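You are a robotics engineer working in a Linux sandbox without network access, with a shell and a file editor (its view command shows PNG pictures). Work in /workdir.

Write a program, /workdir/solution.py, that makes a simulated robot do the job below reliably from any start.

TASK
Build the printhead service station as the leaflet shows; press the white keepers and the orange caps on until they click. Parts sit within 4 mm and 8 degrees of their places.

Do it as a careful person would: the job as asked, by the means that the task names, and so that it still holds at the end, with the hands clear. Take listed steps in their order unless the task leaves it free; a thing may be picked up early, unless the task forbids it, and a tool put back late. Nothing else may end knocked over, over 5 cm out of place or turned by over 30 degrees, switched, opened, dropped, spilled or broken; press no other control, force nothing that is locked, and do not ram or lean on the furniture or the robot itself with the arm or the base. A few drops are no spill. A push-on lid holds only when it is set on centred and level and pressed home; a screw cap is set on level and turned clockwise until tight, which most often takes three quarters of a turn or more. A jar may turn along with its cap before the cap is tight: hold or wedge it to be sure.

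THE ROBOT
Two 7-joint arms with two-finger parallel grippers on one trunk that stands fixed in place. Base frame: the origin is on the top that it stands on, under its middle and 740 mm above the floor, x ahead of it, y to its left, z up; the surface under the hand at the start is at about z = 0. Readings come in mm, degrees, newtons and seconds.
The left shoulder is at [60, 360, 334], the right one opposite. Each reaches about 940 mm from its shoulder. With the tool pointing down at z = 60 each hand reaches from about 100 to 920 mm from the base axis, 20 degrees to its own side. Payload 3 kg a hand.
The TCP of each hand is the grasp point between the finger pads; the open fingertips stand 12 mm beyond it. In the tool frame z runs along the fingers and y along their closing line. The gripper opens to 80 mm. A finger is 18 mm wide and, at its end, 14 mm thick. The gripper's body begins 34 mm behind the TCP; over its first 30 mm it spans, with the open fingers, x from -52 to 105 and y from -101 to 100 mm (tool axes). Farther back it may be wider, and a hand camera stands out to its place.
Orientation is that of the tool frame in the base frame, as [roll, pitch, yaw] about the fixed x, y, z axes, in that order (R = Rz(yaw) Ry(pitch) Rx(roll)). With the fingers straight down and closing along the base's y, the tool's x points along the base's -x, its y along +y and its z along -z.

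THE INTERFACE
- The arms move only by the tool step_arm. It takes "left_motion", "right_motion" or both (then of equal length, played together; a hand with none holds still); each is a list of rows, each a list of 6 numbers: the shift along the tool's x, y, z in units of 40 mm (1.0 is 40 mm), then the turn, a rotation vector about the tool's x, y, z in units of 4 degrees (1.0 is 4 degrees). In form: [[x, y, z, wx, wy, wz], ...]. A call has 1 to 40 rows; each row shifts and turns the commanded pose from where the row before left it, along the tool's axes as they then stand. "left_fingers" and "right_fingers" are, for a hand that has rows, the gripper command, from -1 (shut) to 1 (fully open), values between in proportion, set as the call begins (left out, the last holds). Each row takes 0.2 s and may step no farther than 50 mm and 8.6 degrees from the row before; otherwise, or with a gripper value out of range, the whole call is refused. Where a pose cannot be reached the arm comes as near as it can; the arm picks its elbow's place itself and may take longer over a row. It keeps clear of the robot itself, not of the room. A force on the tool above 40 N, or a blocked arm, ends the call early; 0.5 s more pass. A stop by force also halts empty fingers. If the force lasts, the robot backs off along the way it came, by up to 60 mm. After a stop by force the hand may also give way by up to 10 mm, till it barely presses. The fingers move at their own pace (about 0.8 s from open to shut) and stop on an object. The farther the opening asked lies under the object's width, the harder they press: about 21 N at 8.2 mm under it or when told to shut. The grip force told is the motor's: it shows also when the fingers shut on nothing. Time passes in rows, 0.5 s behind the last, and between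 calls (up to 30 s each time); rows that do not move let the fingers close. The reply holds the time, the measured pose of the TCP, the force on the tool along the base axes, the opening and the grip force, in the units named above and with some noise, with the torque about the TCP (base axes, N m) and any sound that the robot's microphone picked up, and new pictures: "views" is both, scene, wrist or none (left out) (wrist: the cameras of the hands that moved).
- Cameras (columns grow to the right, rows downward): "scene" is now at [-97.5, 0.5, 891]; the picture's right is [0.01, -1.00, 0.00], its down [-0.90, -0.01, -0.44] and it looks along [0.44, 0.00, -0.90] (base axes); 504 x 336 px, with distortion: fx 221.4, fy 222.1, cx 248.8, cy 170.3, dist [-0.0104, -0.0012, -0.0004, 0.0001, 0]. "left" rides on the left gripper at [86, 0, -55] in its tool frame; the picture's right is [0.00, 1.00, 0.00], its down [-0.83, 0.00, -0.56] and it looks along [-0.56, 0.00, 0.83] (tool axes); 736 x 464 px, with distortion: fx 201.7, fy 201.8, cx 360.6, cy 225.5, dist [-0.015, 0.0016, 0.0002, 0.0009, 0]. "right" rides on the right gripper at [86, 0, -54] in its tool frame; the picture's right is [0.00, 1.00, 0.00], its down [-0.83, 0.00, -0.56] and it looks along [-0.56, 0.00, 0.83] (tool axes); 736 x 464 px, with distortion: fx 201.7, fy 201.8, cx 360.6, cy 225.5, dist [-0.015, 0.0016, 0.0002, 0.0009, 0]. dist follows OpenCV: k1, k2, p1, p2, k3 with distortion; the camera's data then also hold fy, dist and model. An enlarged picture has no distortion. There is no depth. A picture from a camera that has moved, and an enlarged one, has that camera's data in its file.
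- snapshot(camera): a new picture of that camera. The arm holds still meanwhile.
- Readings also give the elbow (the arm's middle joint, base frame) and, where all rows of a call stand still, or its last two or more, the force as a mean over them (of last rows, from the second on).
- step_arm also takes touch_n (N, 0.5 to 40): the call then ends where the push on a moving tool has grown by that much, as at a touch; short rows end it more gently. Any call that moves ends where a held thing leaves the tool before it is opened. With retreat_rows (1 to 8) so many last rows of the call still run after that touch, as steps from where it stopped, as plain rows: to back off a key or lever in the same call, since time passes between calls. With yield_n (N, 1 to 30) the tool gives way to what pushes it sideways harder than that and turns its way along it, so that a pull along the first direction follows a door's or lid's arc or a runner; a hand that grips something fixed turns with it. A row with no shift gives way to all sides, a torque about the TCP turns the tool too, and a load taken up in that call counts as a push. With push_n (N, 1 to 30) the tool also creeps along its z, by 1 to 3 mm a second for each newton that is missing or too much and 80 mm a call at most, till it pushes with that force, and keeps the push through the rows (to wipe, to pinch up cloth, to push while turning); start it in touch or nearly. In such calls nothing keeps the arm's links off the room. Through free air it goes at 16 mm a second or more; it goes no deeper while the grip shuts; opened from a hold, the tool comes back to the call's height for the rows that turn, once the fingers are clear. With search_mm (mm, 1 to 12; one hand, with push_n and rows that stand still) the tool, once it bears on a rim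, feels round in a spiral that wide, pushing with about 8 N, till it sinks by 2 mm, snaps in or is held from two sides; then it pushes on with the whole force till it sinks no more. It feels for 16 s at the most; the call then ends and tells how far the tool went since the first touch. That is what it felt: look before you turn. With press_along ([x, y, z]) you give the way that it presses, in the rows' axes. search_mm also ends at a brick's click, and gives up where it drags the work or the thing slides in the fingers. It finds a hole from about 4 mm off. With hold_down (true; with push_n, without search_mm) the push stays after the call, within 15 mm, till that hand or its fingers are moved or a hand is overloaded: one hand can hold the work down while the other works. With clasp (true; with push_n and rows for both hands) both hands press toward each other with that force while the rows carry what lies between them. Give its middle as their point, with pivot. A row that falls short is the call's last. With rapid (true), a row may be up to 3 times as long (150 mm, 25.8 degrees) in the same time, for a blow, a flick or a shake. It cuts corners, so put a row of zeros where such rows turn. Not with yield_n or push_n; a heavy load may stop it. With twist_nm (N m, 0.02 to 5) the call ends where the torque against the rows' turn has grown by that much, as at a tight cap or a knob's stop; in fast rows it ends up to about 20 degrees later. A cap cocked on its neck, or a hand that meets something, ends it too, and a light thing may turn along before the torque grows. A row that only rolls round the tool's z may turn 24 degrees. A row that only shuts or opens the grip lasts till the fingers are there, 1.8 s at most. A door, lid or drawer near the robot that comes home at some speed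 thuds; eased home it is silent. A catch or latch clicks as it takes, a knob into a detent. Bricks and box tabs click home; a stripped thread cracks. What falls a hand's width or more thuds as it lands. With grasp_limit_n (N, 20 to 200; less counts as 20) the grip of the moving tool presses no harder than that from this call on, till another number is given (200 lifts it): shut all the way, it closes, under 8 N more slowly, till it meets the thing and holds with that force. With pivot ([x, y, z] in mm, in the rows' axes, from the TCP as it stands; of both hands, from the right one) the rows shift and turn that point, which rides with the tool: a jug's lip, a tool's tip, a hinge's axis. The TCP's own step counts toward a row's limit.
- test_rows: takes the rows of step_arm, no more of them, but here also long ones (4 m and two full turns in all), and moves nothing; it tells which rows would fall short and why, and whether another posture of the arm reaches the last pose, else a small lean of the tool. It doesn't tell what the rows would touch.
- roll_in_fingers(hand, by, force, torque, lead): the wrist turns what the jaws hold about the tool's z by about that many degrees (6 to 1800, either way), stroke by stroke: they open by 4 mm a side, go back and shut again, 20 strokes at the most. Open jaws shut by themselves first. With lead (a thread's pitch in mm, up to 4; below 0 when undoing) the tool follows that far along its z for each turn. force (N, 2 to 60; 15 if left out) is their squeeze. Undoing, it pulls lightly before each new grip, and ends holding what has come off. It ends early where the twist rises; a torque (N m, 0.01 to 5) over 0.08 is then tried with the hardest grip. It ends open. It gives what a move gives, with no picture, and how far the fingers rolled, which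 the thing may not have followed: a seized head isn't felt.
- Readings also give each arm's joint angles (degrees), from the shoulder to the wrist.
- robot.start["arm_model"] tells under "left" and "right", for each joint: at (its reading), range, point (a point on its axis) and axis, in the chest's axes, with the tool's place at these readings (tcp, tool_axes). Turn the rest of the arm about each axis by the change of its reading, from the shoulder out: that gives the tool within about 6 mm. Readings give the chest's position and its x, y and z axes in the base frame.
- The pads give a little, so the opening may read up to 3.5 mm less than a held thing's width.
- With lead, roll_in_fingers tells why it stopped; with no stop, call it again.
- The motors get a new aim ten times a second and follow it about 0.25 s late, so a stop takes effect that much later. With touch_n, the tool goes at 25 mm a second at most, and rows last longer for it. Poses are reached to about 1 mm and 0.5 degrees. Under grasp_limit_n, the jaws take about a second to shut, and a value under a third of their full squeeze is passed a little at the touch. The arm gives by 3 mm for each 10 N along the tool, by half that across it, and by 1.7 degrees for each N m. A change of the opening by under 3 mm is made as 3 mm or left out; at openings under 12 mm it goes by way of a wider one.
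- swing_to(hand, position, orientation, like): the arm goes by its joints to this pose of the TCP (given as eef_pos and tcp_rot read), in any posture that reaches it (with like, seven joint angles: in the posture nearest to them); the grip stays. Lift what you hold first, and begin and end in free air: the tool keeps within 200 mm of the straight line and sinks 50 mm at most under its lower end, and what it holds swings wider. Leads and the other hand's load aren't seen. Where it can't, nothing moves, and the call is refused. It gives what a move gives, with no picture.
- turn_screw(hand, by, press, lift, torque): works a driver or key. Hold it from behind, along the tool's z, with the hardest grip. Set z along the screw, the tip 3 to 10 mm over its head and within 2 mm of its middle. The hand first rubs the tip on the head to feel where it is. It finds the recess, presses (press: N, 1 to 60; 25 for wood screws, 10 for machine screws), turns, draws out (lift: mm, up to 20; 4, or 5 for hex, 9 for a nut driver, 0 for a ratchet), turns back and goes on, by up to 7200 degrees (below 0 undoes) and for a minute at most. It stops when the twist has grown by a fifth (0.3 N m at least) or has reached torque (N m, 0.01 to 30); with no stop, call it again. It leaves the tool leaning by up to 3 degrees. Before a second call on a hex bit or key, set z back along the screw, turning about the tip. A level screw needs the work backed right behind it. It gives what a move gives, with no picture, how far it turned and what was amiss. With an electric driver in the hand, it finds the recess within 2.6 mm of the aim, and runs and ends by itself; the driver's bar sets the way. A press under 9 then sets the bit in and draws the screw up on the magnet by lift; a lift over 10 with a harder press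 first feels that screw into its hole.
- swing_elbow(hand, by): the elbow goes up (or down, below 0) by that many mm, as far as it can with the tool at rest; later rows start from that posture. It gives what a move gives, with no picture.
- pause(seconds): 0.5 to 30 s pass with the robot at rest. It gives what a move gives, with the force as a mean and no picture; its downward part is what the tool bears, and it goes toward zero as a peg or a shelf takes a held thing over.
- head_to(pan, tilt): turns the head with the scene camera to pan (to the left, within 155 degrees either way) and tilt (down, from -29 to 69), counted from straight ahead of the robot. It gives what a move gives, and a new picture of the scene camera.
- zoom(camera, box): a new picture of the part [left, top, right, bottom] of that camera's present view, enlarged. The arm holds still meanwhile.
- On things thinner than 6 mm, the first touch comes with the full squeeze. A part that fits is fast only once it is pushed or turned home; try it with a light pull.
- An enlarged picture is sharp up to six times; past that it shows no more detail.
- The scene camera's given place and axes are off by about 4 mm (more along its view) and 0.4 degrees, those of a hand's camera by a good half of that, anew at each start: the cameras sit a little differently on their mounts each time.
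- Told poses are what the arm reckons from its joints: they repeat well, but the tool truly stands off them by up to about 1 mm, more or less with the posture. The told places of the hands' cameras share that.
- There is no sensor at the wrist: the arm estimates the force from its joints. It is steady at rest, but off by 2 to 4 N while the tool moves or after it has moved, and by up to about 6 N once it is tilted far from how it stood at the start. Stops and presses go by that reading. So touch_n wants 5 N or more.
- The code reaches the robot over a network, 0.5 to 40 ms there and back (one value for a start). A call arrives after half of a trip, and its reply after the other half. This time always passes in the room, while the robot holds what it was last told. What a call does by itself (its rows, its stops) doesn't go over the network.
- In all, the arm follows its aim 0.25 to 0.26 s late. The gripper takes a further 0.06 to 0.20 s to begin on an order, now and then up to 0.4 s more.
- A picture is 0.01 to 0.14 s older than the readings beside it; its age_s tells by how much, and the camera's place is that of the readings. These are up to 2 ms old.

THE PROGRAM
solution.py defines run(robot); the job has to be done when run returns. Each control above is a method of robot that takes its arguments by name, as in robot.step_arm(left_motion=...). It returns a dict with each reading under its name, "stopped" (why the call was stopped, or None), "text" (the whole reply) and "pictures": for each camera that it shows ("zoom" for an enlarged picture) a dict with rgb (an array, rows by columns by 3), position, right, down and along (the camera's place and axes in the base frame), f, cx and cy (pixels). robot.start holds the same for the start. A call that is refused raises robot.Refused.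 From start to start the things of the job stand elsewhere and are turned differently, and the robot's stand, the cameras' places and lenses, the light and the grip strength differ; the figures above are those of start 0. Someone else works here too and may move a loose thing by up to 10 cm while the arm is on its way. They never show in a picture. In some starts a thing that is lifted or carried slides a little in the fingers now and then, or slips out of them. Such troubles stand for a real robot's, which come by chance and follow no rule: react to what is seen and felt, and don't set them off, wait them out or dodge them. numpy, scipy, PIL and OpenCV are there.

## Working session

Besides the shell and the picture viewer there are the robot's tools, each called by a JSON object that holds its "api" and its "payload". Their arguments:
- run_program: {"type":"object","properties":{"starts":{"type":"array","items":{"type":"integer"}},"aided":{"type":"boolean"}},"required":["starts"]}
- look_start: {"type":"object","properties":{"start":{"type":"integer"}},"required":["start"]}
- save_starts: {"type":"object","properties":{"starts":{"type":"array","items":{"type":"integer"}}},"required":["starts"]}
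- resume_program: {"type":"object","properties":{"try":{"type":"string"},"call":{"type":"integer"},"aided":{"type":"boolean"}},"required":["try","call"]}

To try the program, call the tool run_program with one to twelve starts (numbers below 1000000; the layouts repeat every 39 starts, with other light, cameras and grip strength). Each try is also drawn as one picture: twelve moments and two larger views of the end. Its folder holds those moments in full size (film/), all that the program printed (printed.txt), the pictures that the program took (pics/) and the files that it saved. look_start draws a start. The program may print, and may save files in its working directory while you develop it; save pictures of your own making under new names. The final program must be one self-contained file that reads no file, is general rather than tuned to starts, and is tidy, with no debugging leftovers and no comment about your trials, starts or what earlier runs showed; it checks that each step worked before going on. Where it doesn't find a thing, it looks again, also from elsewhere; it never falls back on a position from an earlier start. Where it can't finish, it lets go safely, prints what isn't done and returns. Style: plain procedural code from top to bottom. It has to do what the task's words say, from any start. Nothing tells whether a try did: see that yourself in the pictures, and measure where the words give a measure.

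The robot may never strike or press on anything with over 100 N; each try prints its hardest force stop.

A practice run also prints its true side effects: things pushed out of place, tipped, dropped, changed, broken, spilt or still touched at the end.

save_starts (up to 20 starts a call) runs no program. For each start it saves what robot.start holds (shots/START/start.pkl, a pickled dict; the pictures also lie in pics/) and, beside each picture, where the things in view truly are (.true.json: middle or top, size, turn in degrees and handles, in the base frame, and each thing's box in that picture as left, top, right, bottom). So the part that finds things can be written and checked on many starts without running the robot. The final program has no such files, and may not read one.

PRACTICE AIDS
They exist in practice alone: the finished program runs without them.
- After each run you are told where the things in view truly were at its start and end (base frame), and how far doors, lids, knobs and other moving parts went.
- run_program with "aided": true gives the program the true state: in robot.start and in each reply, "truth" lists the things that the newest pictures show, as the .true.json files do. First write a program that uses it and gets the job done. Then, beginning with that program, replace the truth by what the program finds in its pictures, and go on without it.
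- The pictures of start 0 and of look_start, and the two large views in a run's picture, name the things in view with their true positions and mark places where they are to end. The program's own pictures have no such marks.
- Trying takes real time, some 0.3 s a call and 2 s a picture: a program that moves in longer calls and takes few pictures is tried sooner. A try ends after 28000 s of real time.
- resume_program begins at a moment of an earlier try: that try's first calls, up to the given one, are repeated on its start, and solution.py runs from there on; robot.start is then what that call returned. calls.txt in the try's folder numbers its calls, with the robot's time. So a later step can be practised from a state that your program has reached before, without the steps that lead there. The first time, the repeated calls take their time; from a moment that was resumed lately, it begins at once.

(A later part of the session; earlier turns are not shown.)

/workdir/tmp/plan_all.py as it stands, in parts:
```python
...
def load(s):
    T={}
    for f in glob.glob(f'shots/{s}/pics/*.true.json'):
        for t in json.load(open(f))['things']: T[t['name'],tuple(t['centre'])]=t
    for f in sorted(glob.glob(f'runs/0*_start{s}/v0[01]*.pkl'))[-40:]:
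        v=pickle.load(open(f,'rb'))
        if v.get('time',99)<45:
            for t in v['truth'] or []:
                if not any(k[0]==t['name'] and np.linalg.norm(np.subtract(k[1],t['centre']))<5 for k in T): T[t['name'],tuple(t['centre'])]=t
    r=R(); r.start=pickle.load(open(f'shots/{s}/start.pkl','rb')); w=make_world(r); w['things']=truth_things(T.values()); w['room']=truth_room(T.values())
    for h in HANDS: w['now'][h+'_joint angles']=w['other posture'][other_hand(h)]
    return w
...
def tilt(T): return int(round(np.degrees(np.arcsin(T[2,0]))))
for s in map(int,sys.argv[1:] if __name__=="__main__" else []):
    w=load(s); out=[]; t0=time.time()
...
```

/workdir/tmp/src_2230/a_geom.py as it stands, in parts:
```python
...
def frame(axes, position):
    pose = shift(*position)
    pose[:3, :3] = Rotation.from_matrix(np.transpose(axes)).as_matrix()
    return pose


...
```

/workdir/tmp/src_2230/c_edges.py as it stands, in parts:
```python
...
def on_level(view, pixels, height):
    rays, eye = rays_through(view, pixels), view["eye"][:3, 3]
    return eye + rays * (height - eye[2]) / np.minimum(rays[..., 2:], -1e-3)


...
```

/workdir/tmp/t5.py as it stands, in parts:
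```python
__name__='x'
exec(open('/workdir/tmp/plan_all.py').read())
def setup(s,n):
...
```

```bash
cd /workdir; head -5 runs/046_start33/calls.txt | cut -c1-300; grep -n "left the tool\|thud" runs/046_start3*/calls.txt | cut -c1-260; sed -n 1,400p src/e_find.py
```

```text
1 4.0 s step_arm
2 5.5 s step_arm
3 7.0 s swing_to
4 7.1 s zoom
5 7.1 s zoom


# ---------------------------------------------------------------- telling things from the bench by colour

TINTS = np.float32([[1, -0.5, 1 / 3], [-1, -0.5, 1 / 3], [0, 1, 1 / 3]])
BENCH = [(x, y, 0) for x in (130, 440) for y in (-430, 560)]


def disc(radius):
    return cv2.getStructuringElement(cv2.MORPH_ELLIPSE, (2 * round(radius) + 1,) * 2)


def widened(mask, radius):
    return cv2.dilate(mask.astype(np.uint8), disc(radius)) > 0


def patched(mask, per_mm):
    """The mask with narrow gaps closed and small holes filled."""
    closed = cv2.morphologyEx(mask.astype(np.uint8), cv2.MORPH_CLOSE, disc(1.2 * per_mm))
    _, holes, stats, _ = cv2.connectedComponentsWithStats(1 - closed, connectivity=4)
    return (closed > 0) | (stats[:, cv2.CC_STAT_AREA] < 600 * per_mm ** 2)[holes]


def outline(view, solids):
    """The pixels that the convex solids cover."""
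    mask = np.zeros(view["rgb"].shape[:2], np.uint8)
    for corners in apply(inverse(view["eye"]), solids):
        ahead, behind = corners[corners[:, 2] > 10], corners[corners[:, 2] <= 10, None]
        if len(ahead):
            cuts = ahead + (behind - ahead) * (ahead[:, 2:] - 10) / (ahead[:, 2:] - behind[..., 2:])
            corners = np.r_[ahead, cuts.reshape(-1, 3)]
            pixels = view["f"] * corners[:, :2] / corners[:, 2:] + view["centre"]
            cv2.fillConvexPoly(mask, cv2.convexHull(np.rint(8 * pixels).astype(np.int32)), 1, shift=3)
    return mask > 0


def robot_outline(world, view):
    mask = outline(view, apply(np.concatenate([STAND, view["tool"] @ hand_blocks(view["opening"])[:7]]), CUBE))
    directions = unit(np.array([way for way in itertools.product((-1, 0, 1), repeat=3) if any(way)], float))
    for hand, arm in world["arms"].items():
        centres = ball_centres(arm, view["postures"][hand])
        ahead = (apply(inverse(view["eye"]), centres)[:, 2] > arm["radius"]) & ((arm["link"] < 5) | (hand != view["hand"]))
        mask |= outline(view, centres[ahead, None] + (arm["radius"][ahead, None, None] + 8) * directions)
    return widened(mask, 3)


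def sort_colours(world, view):
    """Adds to the view which pixels show the bench and which show each of the things' colours."""
    tints = np.log(cv2.GaussianBlur(view["rgb"].astype(np.float32), (0, 0), 1.0) + 10) @ TINTS
    seen, known, per_mm = ~robot_outline(world, view), world["bench tint"], view["f"] / view["eye"][2, 3]
    if view["hand"] not in known:
        known[view["hand"]] = np.median(tints[seen & outline(view, [BENCH])], axis=0)
    bench = known[view["hand"]]
    alike = seen & (np.linalg.norm((tints - bench)[..., :2], axis=2) < 0.1) & (tints[..., 2] > bench[2] - 0.8)
    for thing in station_of(world):
        alike &= ~outline(view, hull_of(thing["kind"], thing["pose"]))
    if alike.mean() > 0.03:
        bench = np.median(tints[alike], axis=0)
    redness, blueness, brightness = np.moveaxis(tints - bench, 2, 0)
    weight, lit = (sum(part * cv2.blur(np.float32(image), (round(mm * per_mm),) * 2) for mm, part in ((60, 1), (130, 0.05)))
                   for image in (alike, alike * brightness))
    brightness = brightness - lit / (weight + 0.001)
    colours = dict(orange=redness > 0.28, blue=blueness > 0.7, green=(redness < -0.3) & (blueness < 0.45))
    coloured = colours["orange"] | colours["blue"] | colours["green"]
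    neutral = (blueness > 0.11) & ~coloured
    colours["grey"] = neutral & ~widened(coloured, 2)
    colours["pale"] = colours["grey"] & (brightness > -0.1)
    colours["any"] = coloured | neutral
    view.update(seen=seen, per_mm=per_mm, neutral=neutral, redness=redness, brightness=brightness,
                colours={colour: patched(mask, per_mm) for colour, mask in colours.items()})
    return view


# ---------------------------------------------------------------- recognising things by their outlines

PATCH = 96


def station_of(world):
    return [thing for thing in world["things"] if thing["seat"] is not None]


def loose_of(world, kind):
    return [thing for thing in world["things"] if thing["seat"] is None and thing["kind"] == kind]


def place_station(world, pose):
    for thing in station_of(world):
        thing["pose"] = pose @ thing["seat"]


def join_station(world):
    """Makes the kind of thing that the chassis and the parts in it are together."""
    pieces = [(KINDS[thing["kind"]], thing["seat"]) for thing in station_of(world)] or [(KINDS["chassis"], shift())]
    solids = [apply(seat, solid) for kind, seat in pieces for solid in kind["shape"]["solids"]]
    KINDS["station"] = make_kind("any", KINDS["chassis"]["size"], solids, blocks=[seat @ piece for kind, seat in pieces for piece in kind["blocks"]])


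def hull_of(kind, pose):
    return apply(pose, KINDS[kind]["shape"]["points"])[None] if KINDS[kind]["round"] else apply(pose @ KINDS[kind]["blocks"], CUBE)


def cover(view, kind, pose):
    """The pixels that such a thing covers, and those of them that must show its colour: a pale thing's sides take on the bench's."""
    hull = hull_of(kind, pose)
    whole = outline(view, hull)
    return whole, outline(view, np.maximum(hull, [-np.inf, -np.inf, hull[..., 2].max() - 3])) if KINDS[kind]["colour"] == "pale" else whole


def evidence(world, view, kind):
    """The pixels that speak for a loose thing of the kind, and those that speak against it."""
    colour = KINDS[kind]["colour"]
    mask = view["colours"][colour] & view["seen"]
    against = view["seen"] & ~(view["colours"][colour] | view["neutral"])
    leaflet = outline(view, apply(world["room"][:1], CUBE))
    if leaflet.any():
        thick = cv2.morphologyEx(np.uint8(mask & ~leaflet), cv2.MORPH_OPEN, disc(3 * view["per_mm"])) > 0
        mask = mask & (thick | ~widened(leaflet, 6 * view["per_mm"]))
    for thing in station_of(world) if kind != "station" else ():
        own = KINDS[thing["kind"]]["colour"]
        if own == colour or {own, colour} <= {"pale", "grey", "black"}:
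            covered = widened(outline(view, hull_of(thing["kind"], thing["pose"])), 2.5 * view["per_mm"])
            if own == "black":
                tips = widened(outline(view, apply(thing["pose"] @ POST_TIPS, CUBE)), 2.5 * view["per_mm"])
                covered = tips | covered & ~view["colours"]["pale"]
            mask = mask & ~covered
    return mask, against


def cut_out(view, spot, kind, image):
    """A small view of the image round the spot, about twice as wide as a thing of the kind."""
    centre = project(view, spot)
    scale = PATCH / 2.2 * apply(inverse(view["eye"]), spot)[2] / view["f"] / np.linalg.norm(KINDS[kind]["size"])
    small = cv2.warpAffine(cv2.GaussianBlur(np.float32(image), (0, 0), max(0.3 / scale, 0.3)),
                           np.c_[scale * np.eye(2), PATCH / 2 - scale * centre], (PATCH, PATCH))
    return dict(rgb=small, eye=view["eye"], f=view["f"] * scale, centre=(view["centre"] - centre) * scale + PATCH / 2)


def match_outlines(view, blob, against, kind, level):
    """For each way that the kind can rest: how well its outline covers the blob and spares what is against it, and the pose."""
    spot = on_level(view, np.argwhere(blob).mean(axis=0)[::-1], level + KINDS[kind]["size"].min() / 2)
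    patch, contra = cut_out(view, spot, kind, blob), cut_out(view, spot, kind, against)["rgb"]
    pro, area = patch["rgb"], blob.sum() * (patch["f"] / view["f"]) ** 2
    matches = []
    for rest in [spin(), spin(z=180)] if kind == "station" else RESTS[kind in ALIKE_BOTH_WAYS_UP:4 if KINDS[kind]["round"] else 6]:
        best = -np.inf, None
        for heading in [0] if KINDS[kind]["round"] and abs(rest[2, 2]) > 0.9 else np.arange(0, 180, 7.5):
            pose = resting(kind, spin(z=heading) @ rest, *spot[:2], level)
            shown, lit = cover(patch, kind, pose)
            left, top, width, height = cv2.boundingRect(shown.astype(np.uint8))
            gains, losses = (cv2.matchTemplate(weights, np.float32(mask[top:top + height, left:left + width]), cv2.TM_CCORR)
                             for weights, mask in ((pro, shown), (contra, lit)))
            _, gain, _, corner = cv2.minMaxLoc(gains - losses)
            score = gain / max(area, 0.6 * lit.sum())
            if score > best[0]:
                middle = middle_of(dict(kind=kind, pose=pose))
                best = score, shift(*on_level(patch, project(patch, middle) + corner - [left, top], middle[2]) - middle) @ pose
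        matches.append(best)
    return matches


def levels_under(world, view, pixel, kind):
    """The heights on which a thing that shows at the pixel may rest: the bench, or parts of the station."""
    if kind == "station" or not world["mishaps"]:
        return [0.0]
    size, levels = KINDS[kind]["size"], set()
    for piece in [block(-900, 900, -900, 900, -1, 0), *(world["things"][0]["pose"] @ KINDS["station"]["blocks"])]:
        top = apply(piece, [0, 0, 1])[2]
        spot = on_level(view, pixel, top + size.min() / 2) - [0, 0, size.min() / 2]
        if np.linalg.norm(piece[:3, :2]) > 5 and point_gaps(spot, piece[None]) < size.min() / 2:
            levels.add(round(top))
    under = on_level(view, pixel, size.min() / 2) * [1, 1, 0]
    if point_gaps(under, blocks_of(world["things"][0])) < 0.1:
        levels.discard(0)
    return sorted(levels)


def sightings(world, view, kind, mask, against):
    """Blobs in the view that may be things of the kind, each with the poses that match it."""
    count, blobs, stats, centres = cv2.connectedComponentsWithStats(mask.astype(np.uint8))
    size, eye, found = np.sort(KINDS[kind]["size"]), view["eye"][:3, 3], []
    for k in range(1, count):
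        spot, ray = on_level(view, centres[k], 8), rays_through(view, centres[k])
        area = stats[k, cv2.CC_STAT_AREA] * (np.linalg.norm(spot - eye) / view["f"]) ** 2 * (ray @ view["eye"][:3, 2]) ** 3
        on_bench = world["bench"][0] < spot[1] < world["bench"][1] and spot[0] > -60 and point_gaps(spot, world["room"][:3]) > 2
        if not on_bench or not 0.3 * size[0] * size[1] < area < 2.6 * size[1] * size[2]:
            continue
        blob, levels = blobs == k, levels_under(world, view, centres[k], kind)
        rim = widened(blob, 7) & ~widened(blob, 3) & view["seen"]
        if any(levels) or (rim & view["colours"]["any"]).sum() < 0.6 * rim.sum():
            matches = sorted((match for level in levels for match in match_outlines(view, blob, against, kind, level)), key=lambda match: -match[0])
            if matches and matches[0][0] > 0.4:
                cut = (widened(blob, 3) & ~view["seen"]).any() or blob.sum() > blob[2:-2, 2:-2].sum()
                found.append(dict(kind=kind, pose=matches[0][1], score=matches[0][0] - 0.4 * cut, view=view,
                                  poses=[pose for score, pose in matches[:10] if score > matches[0][0] - 0.2]))
    return found


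def agreement(view, kind, pose, mask, against):
    """How far the view's colours bear such a thing out (1 at best), with the share of the thing that shows."""
    inside, lit = cover(view, kind, pose)
    shown = lit & view["seen"]
    if shown.sum() < 20:
        return 0.0, 0.0
    spilt = mask & widened(inside, 5 * view["per_mm"]) & ~inside
    score = (shown.sum() - 0.3 * (shown & ~mask).sum() - 1.2 * (shown & against).sum() - spilt.sum()) / shown.sum()
    if KINDS[kind]["colour"] in ("pale", "grey"):
        dim, bright = np.percentile(view["brightness"][shown], (35, 70))
        score += 0.5 * np.clip((dim - 0.28 if KINDS[kind]["colour"] == "pale" else 0.33 - bright) / 0.3, -1, 0.3)
    return score, (shown.sum() / lit.sum() * in_picture(view, project(view, hull_of(kind, pose)), 0).mean()) ** 3


def hollow_end(view, kind, pose):
    """1 where the view shows that the part's hollow end lies as the pose has it, -1 where it is the other way round, else 0."""
    for height, side in ((KINDS[kind]["size"][2], 1), (0, -1)) if kind in ("cap", "keeper") else ():
        way = view["eye"][:3, 3] - apply(pose, [0, 0, height])
        spots = ([(x, y, height) for x in np.arange(-4, 4.1, 0.5) for y in (-6, 0, 6)] if kind == "cap"
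                 else discs((0.7, height), (2, height), (5.3, height)))
        pixels = project(view, apply(pose, spots))
        if (side * pose[:3, 2] @ unit(way) - 0.32) * view["f"] / np.linalg.norm(way) > 0.45 and in_picture(view, pixels, 2).all():
            if kind == "cap":
                return side if np.percentile(sample(view["redness"], pixels[None]), 4) < 0.2 else -side
            middle, inner, rim = sample(view["brightness"], pixels.reshape(3, -1, 2))
            return -side if np.percentile([middle, inner], 25) < np.median(rim) - 0.3 else side
    return 0


def hand_shape(opening):
    return make_shape(apply(hand_blocks(opening)[:7], CUBE))


def blockers(view, things):
    """What may hide parts of a thing in the view: the hand and those of the things that are near."""
    near_by = [thing for thing in things if in_picture(view, project(view, apply(blocks_of(thing), CUBE)), -200).any()]
    return [(hand_shape(view["opening"]), view["tool"]), *((KINDS[thing["kind"]]["shape"], thing["pose"]) for thing in near_by)]


def same_rest(kind, first, second, mm):
    """Whether two poses of a part are nearly the same, but for turns that leave it looking alike."""
    apart = np.linalg.norm(middle_of(dict(kind=kind, pose=first)) - middle_of(dict(kind=kind, pose=second)))
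    along = first[:3, 0] @ second[:3, 0]
    return apart < mm and first[:3, 2] @ second[:3, 2] > 0.96 and (KINDS[kind]["round"] or (along if kind == "station" else abs(along)) > 0.96)


def is_upright(thing):
    return thing["pose"][2, 2] > 0.9


def is_perched(thing):
    """Whether a loose part lies on something other than the bench."""
    return lowest(blocks_of(thing)) > 2 or np.abs(thing["pose"][2, :3]).max() < 0.998


def slanted(views, proofs, kind, start):
    """The pose near the start, at any slant, whose outlines best cover the kind's colour in all the views."""
    middle = middle_of(dict(kind=kind, pose=start))
    weights = [1.2 * mask - 0.2 * view["seen"] - 0.6 * against for view, (mask, against) in zip(views, proofs)]
    patches = [cut_out(view, middle, kind, image) for view, image in zip(views, weights)]
    best, centred = (-np.inf, start), shift(z=KINDS[kind]["size"][2] / 2)
    for size in np.r_[0, np.geomspace(1, 0.12, 500)]:
        step = size * RANDOM.normal(0, [4, 4, 4, 20, 20, 20]) * (RANDOM.random(6) < 0.5)
        pose = nudged(best[1] @ centred, step) @ inverse(centred)
        gain = sum(patch["rgb"][outline(patch, hull_of(kind, pose))].sum() for patch in patches)
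        best = max(best, (gain, pose), key=lambda option: option[0])
    return best[1]


def refined(world, views, kind, start):
    """The pose near the start that fits the views' edges best, and the share of them that was found."""
    others = {id(view): blockers(view, station_of(world) if kind != "station" else []) for view in views}
    perched = is_perched(dict(kind=kind, pose=start))
    spread = np.array([2, 2, 2, 5, 5, 5] if perched else [3, 3, 0.1, 0.03, 0.03, 5], float)
    if KINDS[kind]["round"] and abs(start[2, 2]) > 0.9:
        spread[5] = 0.03
    pose, share = fit_edges(views, lambda view, pose: visible_edges(view, KINDS[kind]["shape"], pose, others[id(view)]), start, spread)
    if KINDS[kind]["round"] and abs(pose[2, 2]) < 0.99:
        pose = pose @ spin(z=heading_of(pose[2]))
    return (pose if perched else settled(kind, pose)), share


def likelihood(world, views, proofs, kind, pose, known):
    """How well the views' colours bear the pose out, with a little extra for a likely rest and for a known pose."""
    scores, weights = np.transpose([agreement(view, kind, pose, *proof) for view, proof in zip(views, proofs)])
    likely = kind != "cap" and pose[2, 2] > (-0.7 if world["mishaps"] else 0.9)
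    wrong_way = sum(hollow_end(view, kind, pose) for view in views) < 0
    return scores @ weights / (weights.sum() + 0.15) - 0.3 * wrong_way + 0.11 * likely + 0.12 * any(same_rest(kind, pose, old, 8) for old in known)


def recognise(world, views, kind, known):
    """The things of the kind that the views show, the likeliest first; poses like the known ones are preferred."""
    proofs, found, size = [evidence(world, view, kind) for view in views], [], KINDS[kind]["size"].max()
    blobs = [blob for view, proof in zip(views, proofs) for blob in sightings(world, view, kind, *proof)]
    for blob in sorted(blobs, key=lambda blob: -blob["score"]):
        if any(np.linalg.norm(middle_of(blob) - middle_of(thing)) < 0.5 * size for thing in found):
            continue
        starts, options = blob["poses"] + [old for old in known if np.linalg.norm(old[:3, 3] - blob["pose"][:3, 3]) < size], []
        close = blob["view"]["per_mm"] > 2.5
        if close and len(views) > 1 and point_gaps(middle_of(blob) * [1, 1, 0], blocks_of(world["things"][0])) < size / 2:
            starts += [slanted(views, proofs, kind, start) for start in starts]
        for start in starts:
            pose, share = refined(world, views if close else [blob["view"]], kind, start)
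            score = likelihood(world, views, proofs, kind, pose, known) + 0.6 * share + 0.6 * close * (share - 0.65)
            options.append(dict(kind=kind, pose=pose, share=share, score=score))
        found.append(max(options, key=lambda thing: thing["score"]))
        note("  seen", kind, middle_of(found[-1]), found[-1]["pose"][2, :3], round(found[-1]["score"], 2), round(found[-1]["share"], 2), "|", [(round(float(o["score"]), 2), round(float(o["share"]), 2)) for o in sorted(options, key=lambda o: -o["score"])[1:6]])
    return sorted(found, key=lambda thing: -thing["score"])


# ---------------------------------------------------------------- surveying the bench

# Rounds of viewpoints, as (x, distance to the hand's own side, heading, tilt).
VIEWPOINTS = [[(350, 400, 180, 19), (350, 120, 180, 19)],
              [(420, 540, 180, 14), (420, 250, 180, 14), (400, -10, 180, 14)],
              [(300, 230, 90, 20), (300, 230, 270, 20)]]
# How far (mm) round its supposed place a part is looked for: one whose way round is in doubt, and one that has gone astray.
CLOSE_LOOK, WIDE_LOOK = 30, 110
LEAFLET_WIDTH = 420
GRID_X, GRID_Y = np.arange(200, 620, 4), np.arange(-800, 800, 4)
GRID = np.stack(np.broadcast_arrays(GRID_X[:, None], GRID_Y, 0), axis=-1)


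def map_bench(views):
    """For a grid over the bench: the cells that some view shows, that some view shows bare, and that some view shows pale."""
    shown, bare, pale = np.zeros((3, len(GRID_X), len(GRID_Y)), bool)
    for view in views:
        pixels = project(view, GRID)
        seen, taken, light = (sample(np.uint8(mask), pixels) > 0 for mask in (view["seen"], view["colours"]["any"], view["colours"]["pale"]))
        seen &= in_picture(view, pixels, 1)
        shown, bare, pale = shown | seen, bare | seen & ~taken, pale | seen & light
    return shown, bare, pale


def large_patches(world, shown, covered):
    """The cells at the back of the bench that lie under things of some size."""
    at_back = (GRID[..., 0] > 420) & (GRID_Y > world["bench"][0] + 50) & (GRID_Y < world["bench"][1] - 50)
    return cv2.morphologyEx(np.uint8(covered), cv2.MORPH_OPEN, np.ones((11, 15), np.uint8)) & shown & at_back


def find_leaflet(world, shown, bare, pale):
    """Finds the bench's ends and the lower edge of the leaflet."""
    world["bench"] = GRID_Y[bare[GRID_X < 440].mean(axis=0) > 0.3][[0, -1]] + [-20, 20]
    large = large_patches(world, shown, ~bare)
    front = large.argmax(axis=0)
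    sheet = large.any(axis=0) & pale[np.minimum(front + 2, len(GRID_X) - 1), np.arange(len(GRID_Y))]
    sheet &= np.abs(GRID_X[front] - np.median(GRID_X[front[sheet]] if sheet.any() else 0)) < 25
    sheet = max(np.split(np.flatnonzero(sheet), np.flatnonzero(np.diff(GRID_Y[sheet]) > 100) + 1), key=len)
    if len(sheet) > 60:
        slope, foot = theilslopes(GRID_X[front[sheet]] - 2, GRID_Y[sheet], method="joint")[:2]
        middle, width = GRID_Y[sheet[[0, -1]]].mean(), LEAFLET_WIDTH + abs(LEAFLET_WIDTH - np.ptp(GRID_Y[sheet])) + 4
        world["room"] = leaflet_blocks(shift(foot + slope * middle, middle) @ spin(z=-np.degrees(slope)), width)


def find_bystanders(world, shown, bare):
    """Adds to the room whatever else of some size stands at the back."""
    known = np.concatenate([STAND, *(blocks_of(thing) for thing in world["things"])])
    beside_leaflet = np.abs(apply(inverse(world["room"][0]), GRID)[..., 1]) > 1.15
    covered = cv2.morphologyEx(np.uint8(~bare & beside_leaflet & (point_gaps(GRID, known) > 10)), cv2.MORPH_CLOSE, disc(2))
    large = large_patches(world, shown, covered)
    others = [block(GRID_X[top] - 4, GRID_X[top] + 120, GRID_Y[left] - 10, GRID_Y[left + across_it - 1] + 10, 0, 56)
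              for left, top, across_it, _, area in cv2.connectedComponentsWithStats(large)[2][1:] if area > 40]
    world["room"] = np.array([*world["room"][:3], *others])


def steps_left(world):
    return [(kind, seat) for kind, seat in STEPS if not any(thing["seat"] is seat for thing in world["things"])]


def take_stock(world, views):
    """Renews where the station and the loose parts are; tells whether all were found."""
    before = world["things"]
    join_station(world)
    stations = recognise(world, views, "station", [thing["pose"] for thing in before[:1]])
    if not stations or stations[0]["score"] < 1.05:
        return False
    world["things"] = station_of(world) or [dict(kind="chassis", seat=shift())]
    place_station(world, stations[0]["pose"])
    wanted = [kind for kind, _ in steps_left(world)]
    candidates = [found for kind in dict.fromkeys(wanted)
                  for found in recognise(world, views, kind, [old["pose"] for old in before if old["kind"] == kind]) if found["score"] > 0.85 - 0.15 * is_perched(found)]
    for found in candidates:
        dismissed = sum(np.linalg.norm(middle_of(found) - place) < 10 for place in world["dismissed"])
        found["score"] -= 0.3 * is_perched(found) + 0.3 * dismissed
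    for found in sorted(candidates, key=lambda found: -found["score"]):
        kind, pose = found["kind"], found["pose"]
        if kind in wanted and all(point_gaps(middle_of(found), blocks_of(thing)) > 3 for thing in world["things"] if thing["seat"] is None):
            plain = is_upright(found) and not is_perched(found) and kind != "cap"
            thing = next((old for old in before if old["kind"] == kind and old["seat"] is None and same_rest(kind, pose, old["pose"], 8)),
                         dict(kind=kind, seat=None, failed=[], doubt=0 if plain else CLOSE_LOOK))
            world["things"].append(dict(thing, pose=pose, doubt=min(thing["doubt"], CLOSE_LOOK)))
            wanted.remove(kind)
    return not wanted


def survey(world):
    """Looks over the whole bench, from ever more places until everything is found; tells whether it was."""
    views = []
    for viewpoints in VIEWPOINTS:
        for hand in sorted(HANDS, key=lambda hand: is_parked(world, hand)):
            for x, y, heading, tilt in viewpoints if park(world, other_hand(hand)) else ():
                if swing_to_pose(world, hand, shift(x, y * side_of(hand), 400) @ pointing_down(heading, tilt)):
```

```bash
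cd /workdir; cat tmp/allp.py; python3 tmp/allp.py runs/046_start33 12 0; python3 - <<'E'
import glob,json
for f in sorted(glob.glob('runs/046_start33/pics/*.json'))[:3]: print(f,open(f).read()[:600])
E
cat src/d_move.py | sed -n 1,154p; sed -n 398,412p src/e_find.py
```

```text
import sys,glob,cv2,numpy as np
r=sys.argv[1]; a,b=int(sys.argv[2]),int(sys.argv[3]); ims=[]
fs=sorted(glob.glob(r+'/pics/*_zoom.png'),key=lambda f:int(f.split('/')[-1].split('_')[0]))
print(len(fs))
for f in fs[a:b or None]:
    im=cv2.resize(cv2.imread(f),(184,116),interpolation=cv2.INTER_AREA); im=np.clip(255*(im/255.)**0.7,0,255).astype(np.uint8)
    cv2.putText(im,f.split('/')[-1].split('_')[0],(3,14),0,0.5,(0,255,255),1); ims.append(im)
while len(ims)%8: ims.append(ims[0]*0)
cv2.imwrite('tmp/allp.png',np.vstack([np.hstack(ims[i:i+8]) for i in range(0,len(ims),8)]))
317
runs/046_start33/pics/000_left.json {"position": [472.5, -35.3, 324.1], "right": [0.0001, 1.0, 0.0008], "down": [0.828, -0.0006, 0.5608], "along": [0.5608, 0.0005, -0.828], "f": 201.7, "cx": 360.6, "cy": 225.5, "fy": 201.8, "dist": [-0.015, 0.0016, 0.0002, 0.0009, 0], "model": "radial", "age_s": 0.039}
runs/046_start33/pics/000_right.json {"position": [265.7, -384.7, 349.9], "right": [-0.0011, 1.0, 0.0008], "down": [0.8278, 0.0005, 0.561], "along": [0.561, 0.0012, -0.8278], "f": 201.7, "cx": 360.6, "cy": 225.5, "fy": 201.8, "dist": [-0.015, 0.0016, 0.0002, 0.0009, 0], "model": "radial", "age_s": 0.028}
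runs/046_start33/pics/000_scene.json {"position": [-4.7, 68.5, 990.6], "right": [-0.3587, -0.9335, 0.0], "down": [-0.891, 0.3424, -0.2983], "along": [0.2785, -0.107, -0.9545], "f": 342.3, "cx": 248.8, "cy": 170.3, "fy": 343.5, "dist": [-0.0104, -0.0012, -0.0004, 0.0001, 0], "model": "radial", "age_s": 0.029}


# ---------------------------------------------------------------- moving and looking


def call(world, method, **arguments):
    reply = getattr(world["robot"], method)(**arguments)
    world["now"].update(reply)
    world["clicks"] += "snap" in reply["text"]
    return reply


def rows_between(start, goal, stride):
    step = step_between(start, goal)
    count = int(np.ceil(max(np.linalg.norm(step[:3]) / stride, np.linalg.norm(step[3:]) / 6, 1)))
    return [np.r_[step[:3] @ axes / 40 / count, step[3:] @ axes / 4 / count].tolist()
            for axes in (nudged(start, step * k / count)[:3, :3] for k in range(count))]


def in_reach(world, hand, goal):
    rows = rows_between(world["aim"][hand], goal, 25)[:40]
    return "fall short" not in world["robot"].test_rows(**{hand + "_motion": rows})["text"]


def glide(world, hand, goal, stride=25.0, **options):
    """Moves the tool straight to the goal; tells whether it got there."""
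    rows = rows_between(world["aim"][hand], goal, stride)
    for first in range(0, len(rows), 40):
        if call(world, "step_arm", **{hand + "_motion": rows[first:first + 40]}, **options)["stopped"]:
            break
    arrived = not world["now"]["stopped"] and near(tool_of(world, hand), goal, 4, 2)
    world["aim"][hand] = goal if arrived else tool_of(world, hand)
    return arrived


def set_fingers(world, hand, opening, **options):
    command = float(np.clip(opening / 40 - 1, -1, 1))
    call(world, "step_arm", **{hand + "_motion": [[0.0] * 6] * 3, hand + "_fingers": command}, **options)


def open_wide(world, hand):
    if world["now"][hand + "_width"] < 75:
        set_fingers(world, hand, 80)


def stands_as(world, hand, posture):
    """Whether the arm's links are about where the posture has them."""
    now, wanted = ball_centres(world["arms"][hand], np.array([posture_of(world, hand), posture]))
    return np.linalg.norm(now - wanted, axis=1).max() < 50


def swing(world, hand, goal):
    """Brings the arm to the posture by a clear way; tells whether it got there."""
    arm, barred = world["arms"][hand], []
    for _ in range(6):
        route = plan_swings(world, hand, goal, barred) if sum((swung[7:] == goal).all() for swung in barred) < 3 else None
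        if route is None:
            break
        hops = [(posture, node) for before, node in zip([posture_of(world, hand), *route], route)
                for posture in np.linspace(before, node, int(np.abs(node - before).max() / 90) + 2)[1:]]
        for posture, node in hops:
            tool = tool_in(arm, posture)
            angles = Rotation.from_matrix(tool[:3, :3]).as_euler("xyz", degrees=True)
            try:
                call(world, "swing_to", hand=hand, position=tool[:3, 3].tolist(), orientation=angles.tolist(), like=posture.tolist())
            except world["robot"].Refused:
                barred.append(np.r_[posture_of(world, hand), node])
                break
            if world["now"]["stopped"]:
                world["aim"][hand] = tool_of(world, hand)
                return False
            world["aim"][hand] = tool
            world["trail"][hand].append(posture)
            if not stands_as(world, hand, posture):
                break
        else:
            return True
    world["unreached"][hand].append(goal)
    return False


def swing_to_pose(world, hand, tool):
    choices = stances(world, hand, tool, 80, obstacles(world))
    posture = best_stance(choices, posture_of(world, hand))[1]
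    return posture is not None and swing(world, hand, posture)


def parking_posture(arm, hand):
    postures = postures_for(arm, shift(430, 520 * side_of(hand), 330) @ pointing_down(180 + 20 * side_of(hand)))
    return postures[np.argmin(np.abs(postures[:, [0, 2, 4]]).sum(axis=1))]


def is_parked(world, hand):
    return stands_as(world, hand, world["other posture"][other_hand(hand)])


def park(world, hand):
    """Puts the arm aside, where it leaves the bench to the other one."""
    return is_parked(world, hand) or swing(world, hand, world["other posture"][other_hand(hand)])


def enlarge(world, hand, box):
    picture = call(world, "zoom", camera=hand, box=[float(edge) for edge in box])["pictures"]["zoom"]
    tool = frame([picture["right"], picture["down"], picture["along"]], picture["position"]) @ inverse(MOUNT)
    tool[:3, 3] = (tool[:3, 3] + world["now"][hand + "_eef_pos"]) / 2
    return dict(rgb=picture["rgb"], tone=cv2.GaussianBlur(np.sqrt(picture["rgb"].astype(np.float32) + 4), (0, 0), 0.9),
                hand=hand, tool=tool, eye=tool @ world["mount"][hand], f=picture["f"],
                centre=np.array([picture["cx"], picture["cy"]]), opening=world["now"][hand + "_width"],
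                postures={each: posture_of(world, each) for each in HANDS})


def look(world, hand, points, margin):
    """An enlarged picture from the hand's camera that holds the points, with a margin in mm round them."""
    lens = world["robot"].start["pictures"][hand]
    whole = np.array(lens["rgb"].shape[1::-1], float)
    camera = dict(eye=tool_of(world, hand) @ world["mount"][hand], f=lens["f"], centre=np.array([lens["cx"], lens["cy"]]))
    pixels = project(camera, (np.reshape(points, (-1, 1, 3)) + margin * np.r_[np.eye(3), -np.eye(3)]).reshape(-1, 3))
    half = whole / 2 * np.clip((np.ptp(pixels, axis=0) / whole).max(), 1 / 6, 0.7)
    middle = np.clip((pixels.min(axis=0) + pixels.max(axis=0)) / 2, half, whole - half)
    return enlarge(world, hand, np.r_[middle - half, middle + half])


def finger_edges(view, pose):
    """Points on the fingers' sharp edges, in the frame of the camera as it should sit."""
    lines = np.concatenate([(FINGER_LINES + [0, view["opening"] / 2, 0]) * [1, side, 1] for side in (-1, 1)])
    lines = apply(inverse(MOUNT), lines)
    points = np.concatenate([np.linspace(first, second, 16)[1:-1] for first, second in lines])
    keep = in_picture(view, project(view, apply(pose, points)), 5)
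    return points[keep], np.repeat(lines[:, 1] - lines[:, 0], 14, axis=0)[keep]


def calibrate_camera(world, hand):
    """Finds how the camera sits on its mount from where it sees the open fingers; tells whether they were found."""
    views = [dict(look(world, hand, apply(tool_of(world, hand), [0, side * 48, -3]), 19), eye=MOUNT) for side in (-1, 1)]
    pose, share = fit_edges(views, finger_edges, MOUNT, [2.5, 2.5, 2.5, 0.25, 0.25, 0.25])
    world["mount"][hand] = MOUNT @ inverse(pose) @ MOUNT
    note('calibrated', step_between(MOUNT, world['mount'][hand]), share)
    return share > 0.7


def make_world(robot):
    arms = {hand: read_arm(robot.start, hand) for hand in HANDS}
    world = dict(robot=robot, now=dict(robot.start), arms=arms, things=[], held=None, mount=dict.fromkeys(HANDS, MOUNT),
                 room=leaflet_blocks(shift(445), 700), bench=(-700, 700), mishaps=[], clicks=0, dismissed=[], stale=True, dragged=False)
    world["bench tint"], world["trail"], world["unreached"] = {}, {hand: [] for hand in HANDS}, {hand: [] for hand in HANDS}
    world["aim"] = {hand: tool_of(world, hand) for hand in HANDS}
    world["other posture"] = {other_hand(hand): parking_posture(arms[hand], hand) for hand in HANDS}
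    return world


def leaflet_blocks(foot, width):
    """The leaning leaflet, from the middle of its lower edge, its foot plate and the wall behind it."""
    return foot @ np.array([spin(y=30) @ block(0, 60, -width / 2, width / 2, 0, 308), block(15, 195, -width / 2, width / 2, 0, 20),
                            block(195, 300, -1500, 1500, 0, 1500)])
        for hand in sorted(HANDS, key=lambda hand: is_parked(world, hand)):
            for x, y, heading, tilt in viewpoints if park(world, other_hand(hand)) else ():
                if swing_to_pose(world, hand, shift(x, y * side_of(hand), 400) @ pointing_down(heading, tilt)):
                    open_wide(world, hand)
                    views += [sort_colours(world, enlarge(world, hand, [218, top, 518, top + 189])) for top in (5, 120)]
        if views:
            shown, bare, pale = map_bench(views)
            find_leaflet(world, shown, bare, pale)
            complete = take_stock(world, views)
            find_bystanders(world, shown, bare)
            if complete:
                return True
    return False
```

View /workdir/tmp/allp.png

```text
read_image /workdir/tmp/allp.png failed: ret.returncode=1, ret.stderr=b'convert: the picture is 1472x4524 pixels; each side may be at most 4096\n'
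```

```bash
cd /workdir; python3 tmp/allp.py runs/046_start33 60 132
```

```text
317
```

View /workdir/tmp/allp.png

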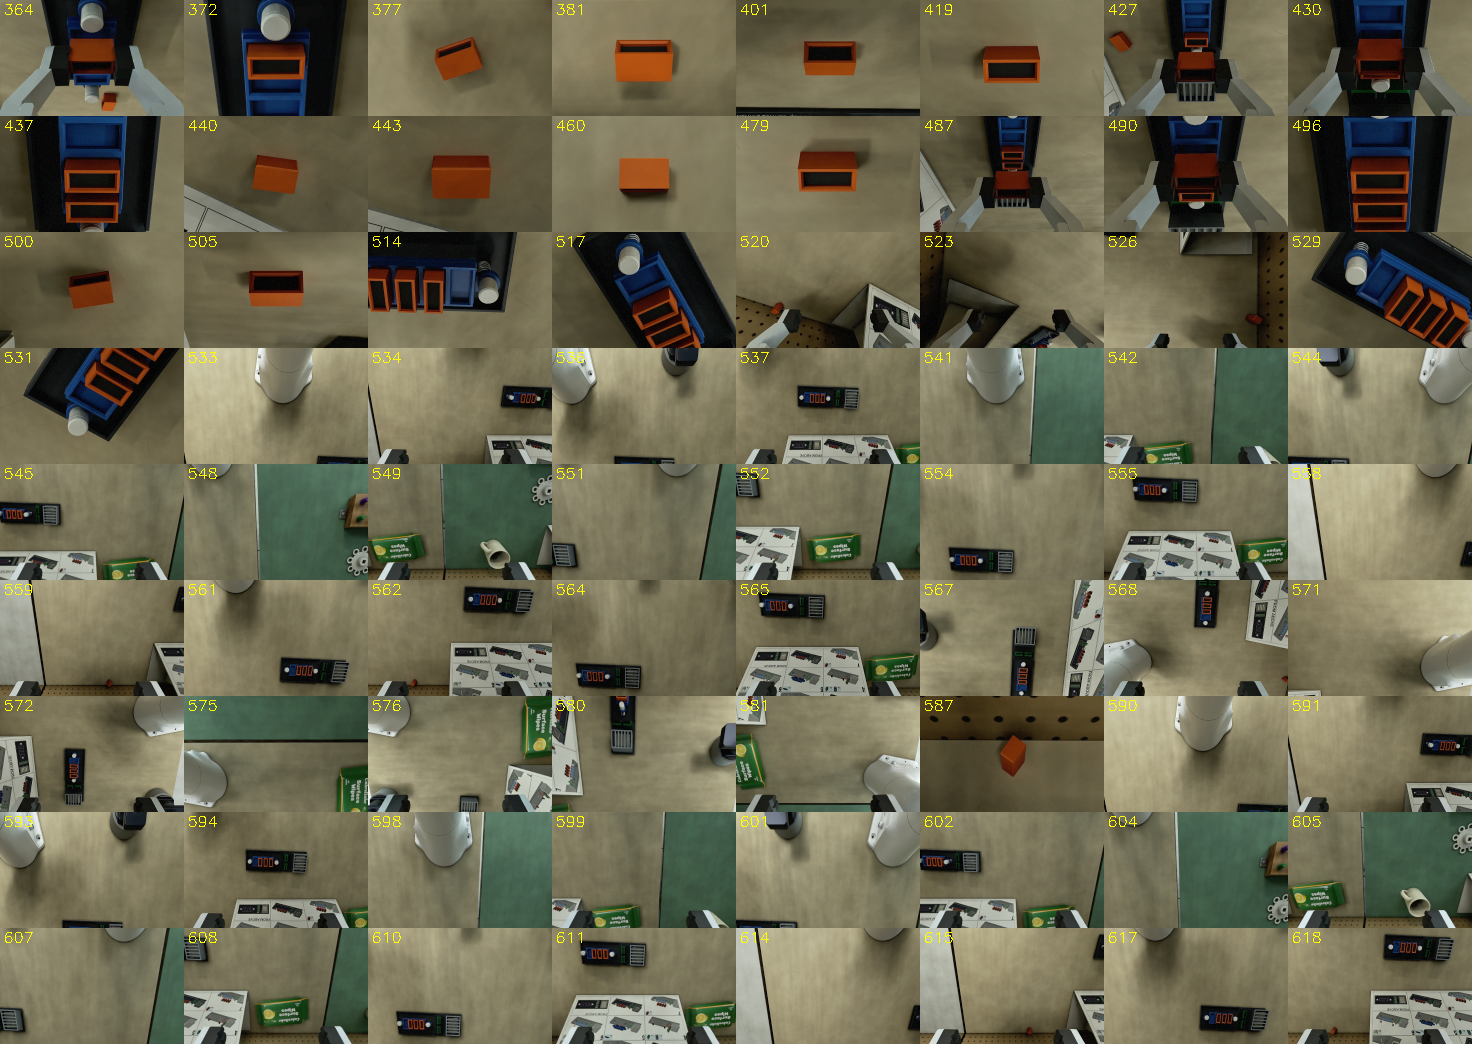

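```bash
cd /workdir; sed -n 128,223p src/b_arm.py; sed -n 503,520p runs/046_start33/calls.txt; for n in 505 514 520 523 526 587; do python3 -c "
import json;d=json.load(open('runs/046_start33/pics/${n}_zoom.json'));print($n,d['position'],d['along'])"; done; cat devtruth.py
```

```text
    room = np.minimum(point_gaps(centres[:, loose], blocks), centres[:, loose, 2]) - radius[loose]
    front, foot = arm["link"] > 3, arm["link"] == 0
    own = np.linalg.norm(centres[:, front, None] - centres[:, None, foot], axis=3) - radius[front, None] - radius[foot] - 16
    beside = ball_centres(other, world["other posture"][hand])
    mutual = np.linalg.norm(centres[:, :, None] - beside, axis=3) - radius[:, None] - other["radius"] - 15
    return np.minimum(room.min(axis=1), np.minimum(own.min(axis=(1, 2)), mutual.min(axis=(1, 2))))


def strain(world, hand, postures, blocks):
    """How awkward each posture is: little room to things and to the joints' ends, a twisted arm."""
    gap, room = clearance(world, hand, postures, blocks, with_hand=False), joint_room(world["arms"][hand], postures)
    cost = 150 / np.maximum(gap + 5, 1) + 80 / (room + 2) + np.abs(postures) @ [0.02, 0.01, 0.04, 0, 0.03, 0, 0]
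    return np.where((gap > 2) & (room > 1.5), cost, np.inf)


def stances(world, hand, tool, opening, blocks, back=0 * UP):
    """Postures, so far back from the tool pose, from which the arm can come straight to it, with their costs."""
    arm, pieces = world["arms"][hand], tool @ hand_blocks(opening)
    gaps = block_gaps(pieces, blocks)
    if gaps.min() < 0.3 or lowest(pieces) < 0.5 or block_gaps(shift(*back) @ pieces, blocks).min() < min(gaps.min(), 4):
        return np.zeros((0, 7)), np.zeros(0)
    low, high = postures_for(arm, tool), postures_for(arm, shift(*back) @ tool)
    if not len(low) or not len(high):
        return np.zeros((0, 7)), np.zeros(0)
    apart = np.linalg.norm(high[:, None] - low, axis=2)
    below = np.argmin(apart, axis=1)
    costs = (strain(world, hand, high, blocks) + strain(world, hand, low, blocks)[below]) / 2 + 0.2 * apart.min(axis=1)
    usable = np.isfinite(costs) & (apart.min(axis=1) < 10 + 0.7 * back[2])
    for posture in world["unreached"][hand]:
        usable &= np.abs(high - posture).max(axis=1) > 12
    return high[usable], costs[usable] + 40 / (gaps[:6].min() + 1) + 80 / (gaps[6:].min() + 1)


def best_stance(choices, start):
    postures, costs = choices
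    if not len(costs):
        return np.inf, None
    costs = costs + 0.04 * np.abs(postures - start).max(axis=1)
    return costs.min(), postures[np.argmin(costs)]


def berth(world, hand, postures):
    """The least gap in each posture between the arm, with what it carries, and the bench or the things on it."""
    arm, blocks, hull = world["arms"][hand], surroundings(world), hand_blocks(80)
    if world["held"]:
        hull = np.r_[hull, blocks_of(dict(world["held"], pose=world["held"]["hold"]["grip"]))]
    corners = apply(tool_in(arm, postures), apply(hull, CUBE).reshape(-1, 3))
    points, radius = np.concatenate([ball_centres(arm, postures), corners], axis=1), np.pad(arm["radius"], (0, corners.shape[1]))
    return (np.minimum(point_gaps(points, blocks), points[..., 2]) - radius).min(axis=1)


def swing_is_clear(world, hand, first, second, ends, margin):
    """Whether the swing keeps off the robot and gives things a wide berth, which may narrow towards the ends of the whole way."""
    arm, way = world["arms"][hand], np.linspace(first, second, int(np.abs(second - first).max() / 3) + 3)
    places = tool_in(arm, way)[:, :3, 3]
    stray = np.linalg.norm(places - np.linspace(places[0], places[-1], len(way)), axis=1).max()
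    floor = min(places[0, 2], places[-1, 2])
    if stray > 160 or places[:, 2].min() < max(floor - 30, min(floor - 3, 90)):
        return False
    gaps = clearance(world, hand, way, np.r_[STAND, KEEP_OUT])
    allowed = berth(world, hand, ends) - 2 + margin / 120 * np.linalg.norm(places[:, None] - tool_in(arm, ends)[:, :3, 3], axis=2)
    return gaps.min() >= min(margin, gaps[0] - 1, gaps[-1] - 1) and (berth(world, hand, way) >= np.minimum(allowed.min(axis=1), 2.5 * margin)).all()


def plan_swings(world, hand, goal, barred):
    """Postures on a clear way to the goal, each reached from the one before by an even turn of all joints."""
    arm, blocks, start = world["arms"][hand], obstacles(world), posture_of(world, hand)
    nodes, verdicts = [start, goal, world["other posture"][other_hand(hand)], *world["trail"][hand][-5:-1]], {}
    for rise, spread, margin in ((50, 12, 18), (130, 20, 14), (220, 30, 10), (300, 30, 8), (90, 45, 8), (170, 45, 6)):
        for end, way in itertools.product((start, goal), (UP, np.array([1, 0, 0.3]))):
            aside = postures_for(arm, shift(*rise * way) @ tool_in(arm, end))
            gaps = clearance(world, hand, aside, blocks) if len(aside) else np.zeros(0)
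            nodes += sorted(aside[gaps > 4], key=lambda posture: np.linalg.norm(posture - end))[:1]
            nodes += list(RANDOM.permutation(aside[gaps > 25])[:6 * (rise > 50)])
        tries = start + RANDOM.random((400, 1)) * (goal - start) + RANDOM.normal(0, spread, (400, 7))
        tries = tries[(joint_room(arm, tries) > 3) & (tool_in(arm, tries)[:, 2, 3] > 110)]
        nodes += list(tries[clearance(world, hand, tries, blocks) > 25][:25]) if len(tries) else []
        lengths = 40 + np.linalg.norm((np.array(nodes)[:, None] - nodes) * [1, 1.5, 1, 1.5, 0.7, 1, 0.3], axis=2)
        verdicts = {pair: True for pair, clear in verdicts.items() if clear}
        for _ in range(250):
            before = dijkstra(lengths, indices=1, return_predecessors=True)[1]
            if before[0] < 0:
                break
            route = [0]
            while route[-1] != 1:
                route.append(before[route[-1]])
            for pair in zip(route, route[1:]):
                first, second = nodes[pair[0]], nodes[pair[1]]
                refused = any(np.abs(np.r_[first, second] - swing).max() < 8 * len(barred) for swing in barred)
                if not verdicts.get(pair) and (refused or not swing_is_clear(world, hand, first, second, np.array([start, goal]), margin)):
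                    lengths[pair], lengths[pair[::-1]] = 0, 0
                    break
                verdicts[pair] = True
            else:
                return [nodes[k] for k in route[1:]]
    return None
503 854.1 s zoom
504 856.3 s swing_to
505 858.0 s swing_to
506 858.0 s zoom
507 858.2 s zoom
508 860.5 s swing_to
509 860.5 s zoom
510 860.7 s zoom
511 863.5 s swing_to
512 863.5 s zoom
513 863.7 s zoom
514 878.9 s swing_to
515 878.9 s zoom
516 879.1 s zoom
517 882.0 s swing_to
518 884.5 s swing_to
519 884.5 s zoom
520 884.7 s zoom
505 [482.2, -452.4, 82.1] [-0.1567, 0.9019, -0.4025]
514 [475.6, -178.8, 215.8] [-0.561, -0.0007, -0.8278]
520 [447.7, -397.4, 180.5] [0.4881, 0.28, -0.8267]
523 [619.5, -443.5, 180.8] [-0.2831, 0.4876, -0.8259]
526 [556.7, -423.8, 191.4] [-0.0023, -0.0052, -1.0]
587 [610.9, -439.8, 196.7] [-0.0035, -0.0042, -1.0]
NAMES={'station chassis':'chassis','waste ink pad':'pad','spittoon hood':'hood','nozzle wiper':'wiper','cap sled':'sled','post keeper':'keeper','nozzle cap':'cap','sled spring':'spring'}
def truth_thing(t):
    k=NAMES[t['name']]
    turn=spin(z=t['yaw']+180)@spin(y=90) if t['tilt']>45 else spin(z=t['yaw'])
    return dict(kind=k,pose=resting(k,turn,*t['centre'][:2]),failed=[],seat=None,sure=True)
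def truth_room(T):
    room=[]
    for t in T:
        P=shift(*t['centre'][:2])@spin(z=t['yaw'])
        if t['name']=='leaflet': room+=list(leaflet_blocks(P@spin(z=90)@shift(-96),420))
        elif t['name'] not in NAMES: L,W,H=t['size']; room.append(P@block(-L/2,L/2,-W/2,W/2,0,H))
    return np.array(room)
def truth_things(T):
    return sorted([truth_thing(t) for t in T if t['name'] in NAMES],key=lambda t:t['kind']!='chassis')
```

View /workdir/runs/046_start33/pics/587_zoom.png

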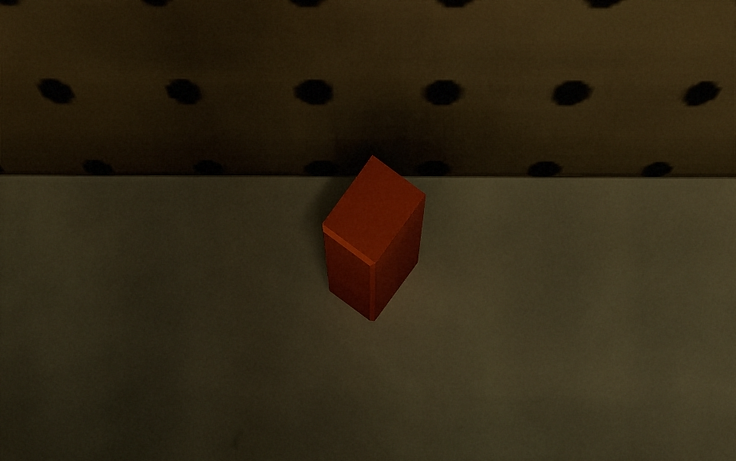

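```bash
cd /workdir; cat > tmp/t33.py <<'E'
exec(open('/workdir/tmp/plan_all.py').read().replace('__name__=="__main__"','False'))
d=json.load(open('runs/046_start33/pics/587_zoom.json')); print(d)
v=dict(eye=frame([d['right'],d['down'],d['along']],d['position']),f=d['f'],centre=np.array([d['cx'],d['cy']]))
for p in ((10,175),(726,178),(373,321),(330,292),(417,265)): print(p,on_level(v,np.array(p,float),0))
w=load(33); print(w['room'][:3,:3,3], np.linalg.norm(w['room'][2][:3,0]))
for s in range(39):
    try:
        T=[t for f in glob.glob(f'shots/{s}/pics/*.true.json') for t in json.load(open(f))['things']]
        print(s,[ (t['centre'][0],t['yaw']) for t in T if t['name']=='leaflet'][:1],[t['centre'][0] for t in T if 'wipes' in t['name']][:1],end=' | ')
    except Exception as e: print(e)
E
python3 tmp/t33.py
```

```text
{'position': [610.9, -439.8, 196.7], 'right': [0.0024, -1.0, 0.0042], 'down': [-1.0, -0.0023, 0.0035], 'along': [-0.0035, -0.0042, -1.0], 'f': 848.4, 'cx': 371.7, 'cy': 671.2, 'age_s': 0.035}
(10, 175) [ 724.62 -356.82    0.  ]
(726, 178) [ 724.72 -522.48    0.  ]
(373, 321) [ 691.29 -440.74    0.  ]
(330, 292) [ 697.95 -430.77    0.  ]
(417, 265) [ 704.28 -450.89    0.  ]
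[[617.98 -58.   118.37]
 [620.   -58.    10.  ]
 [762.5  -58.   750.  ]] 52.5
```

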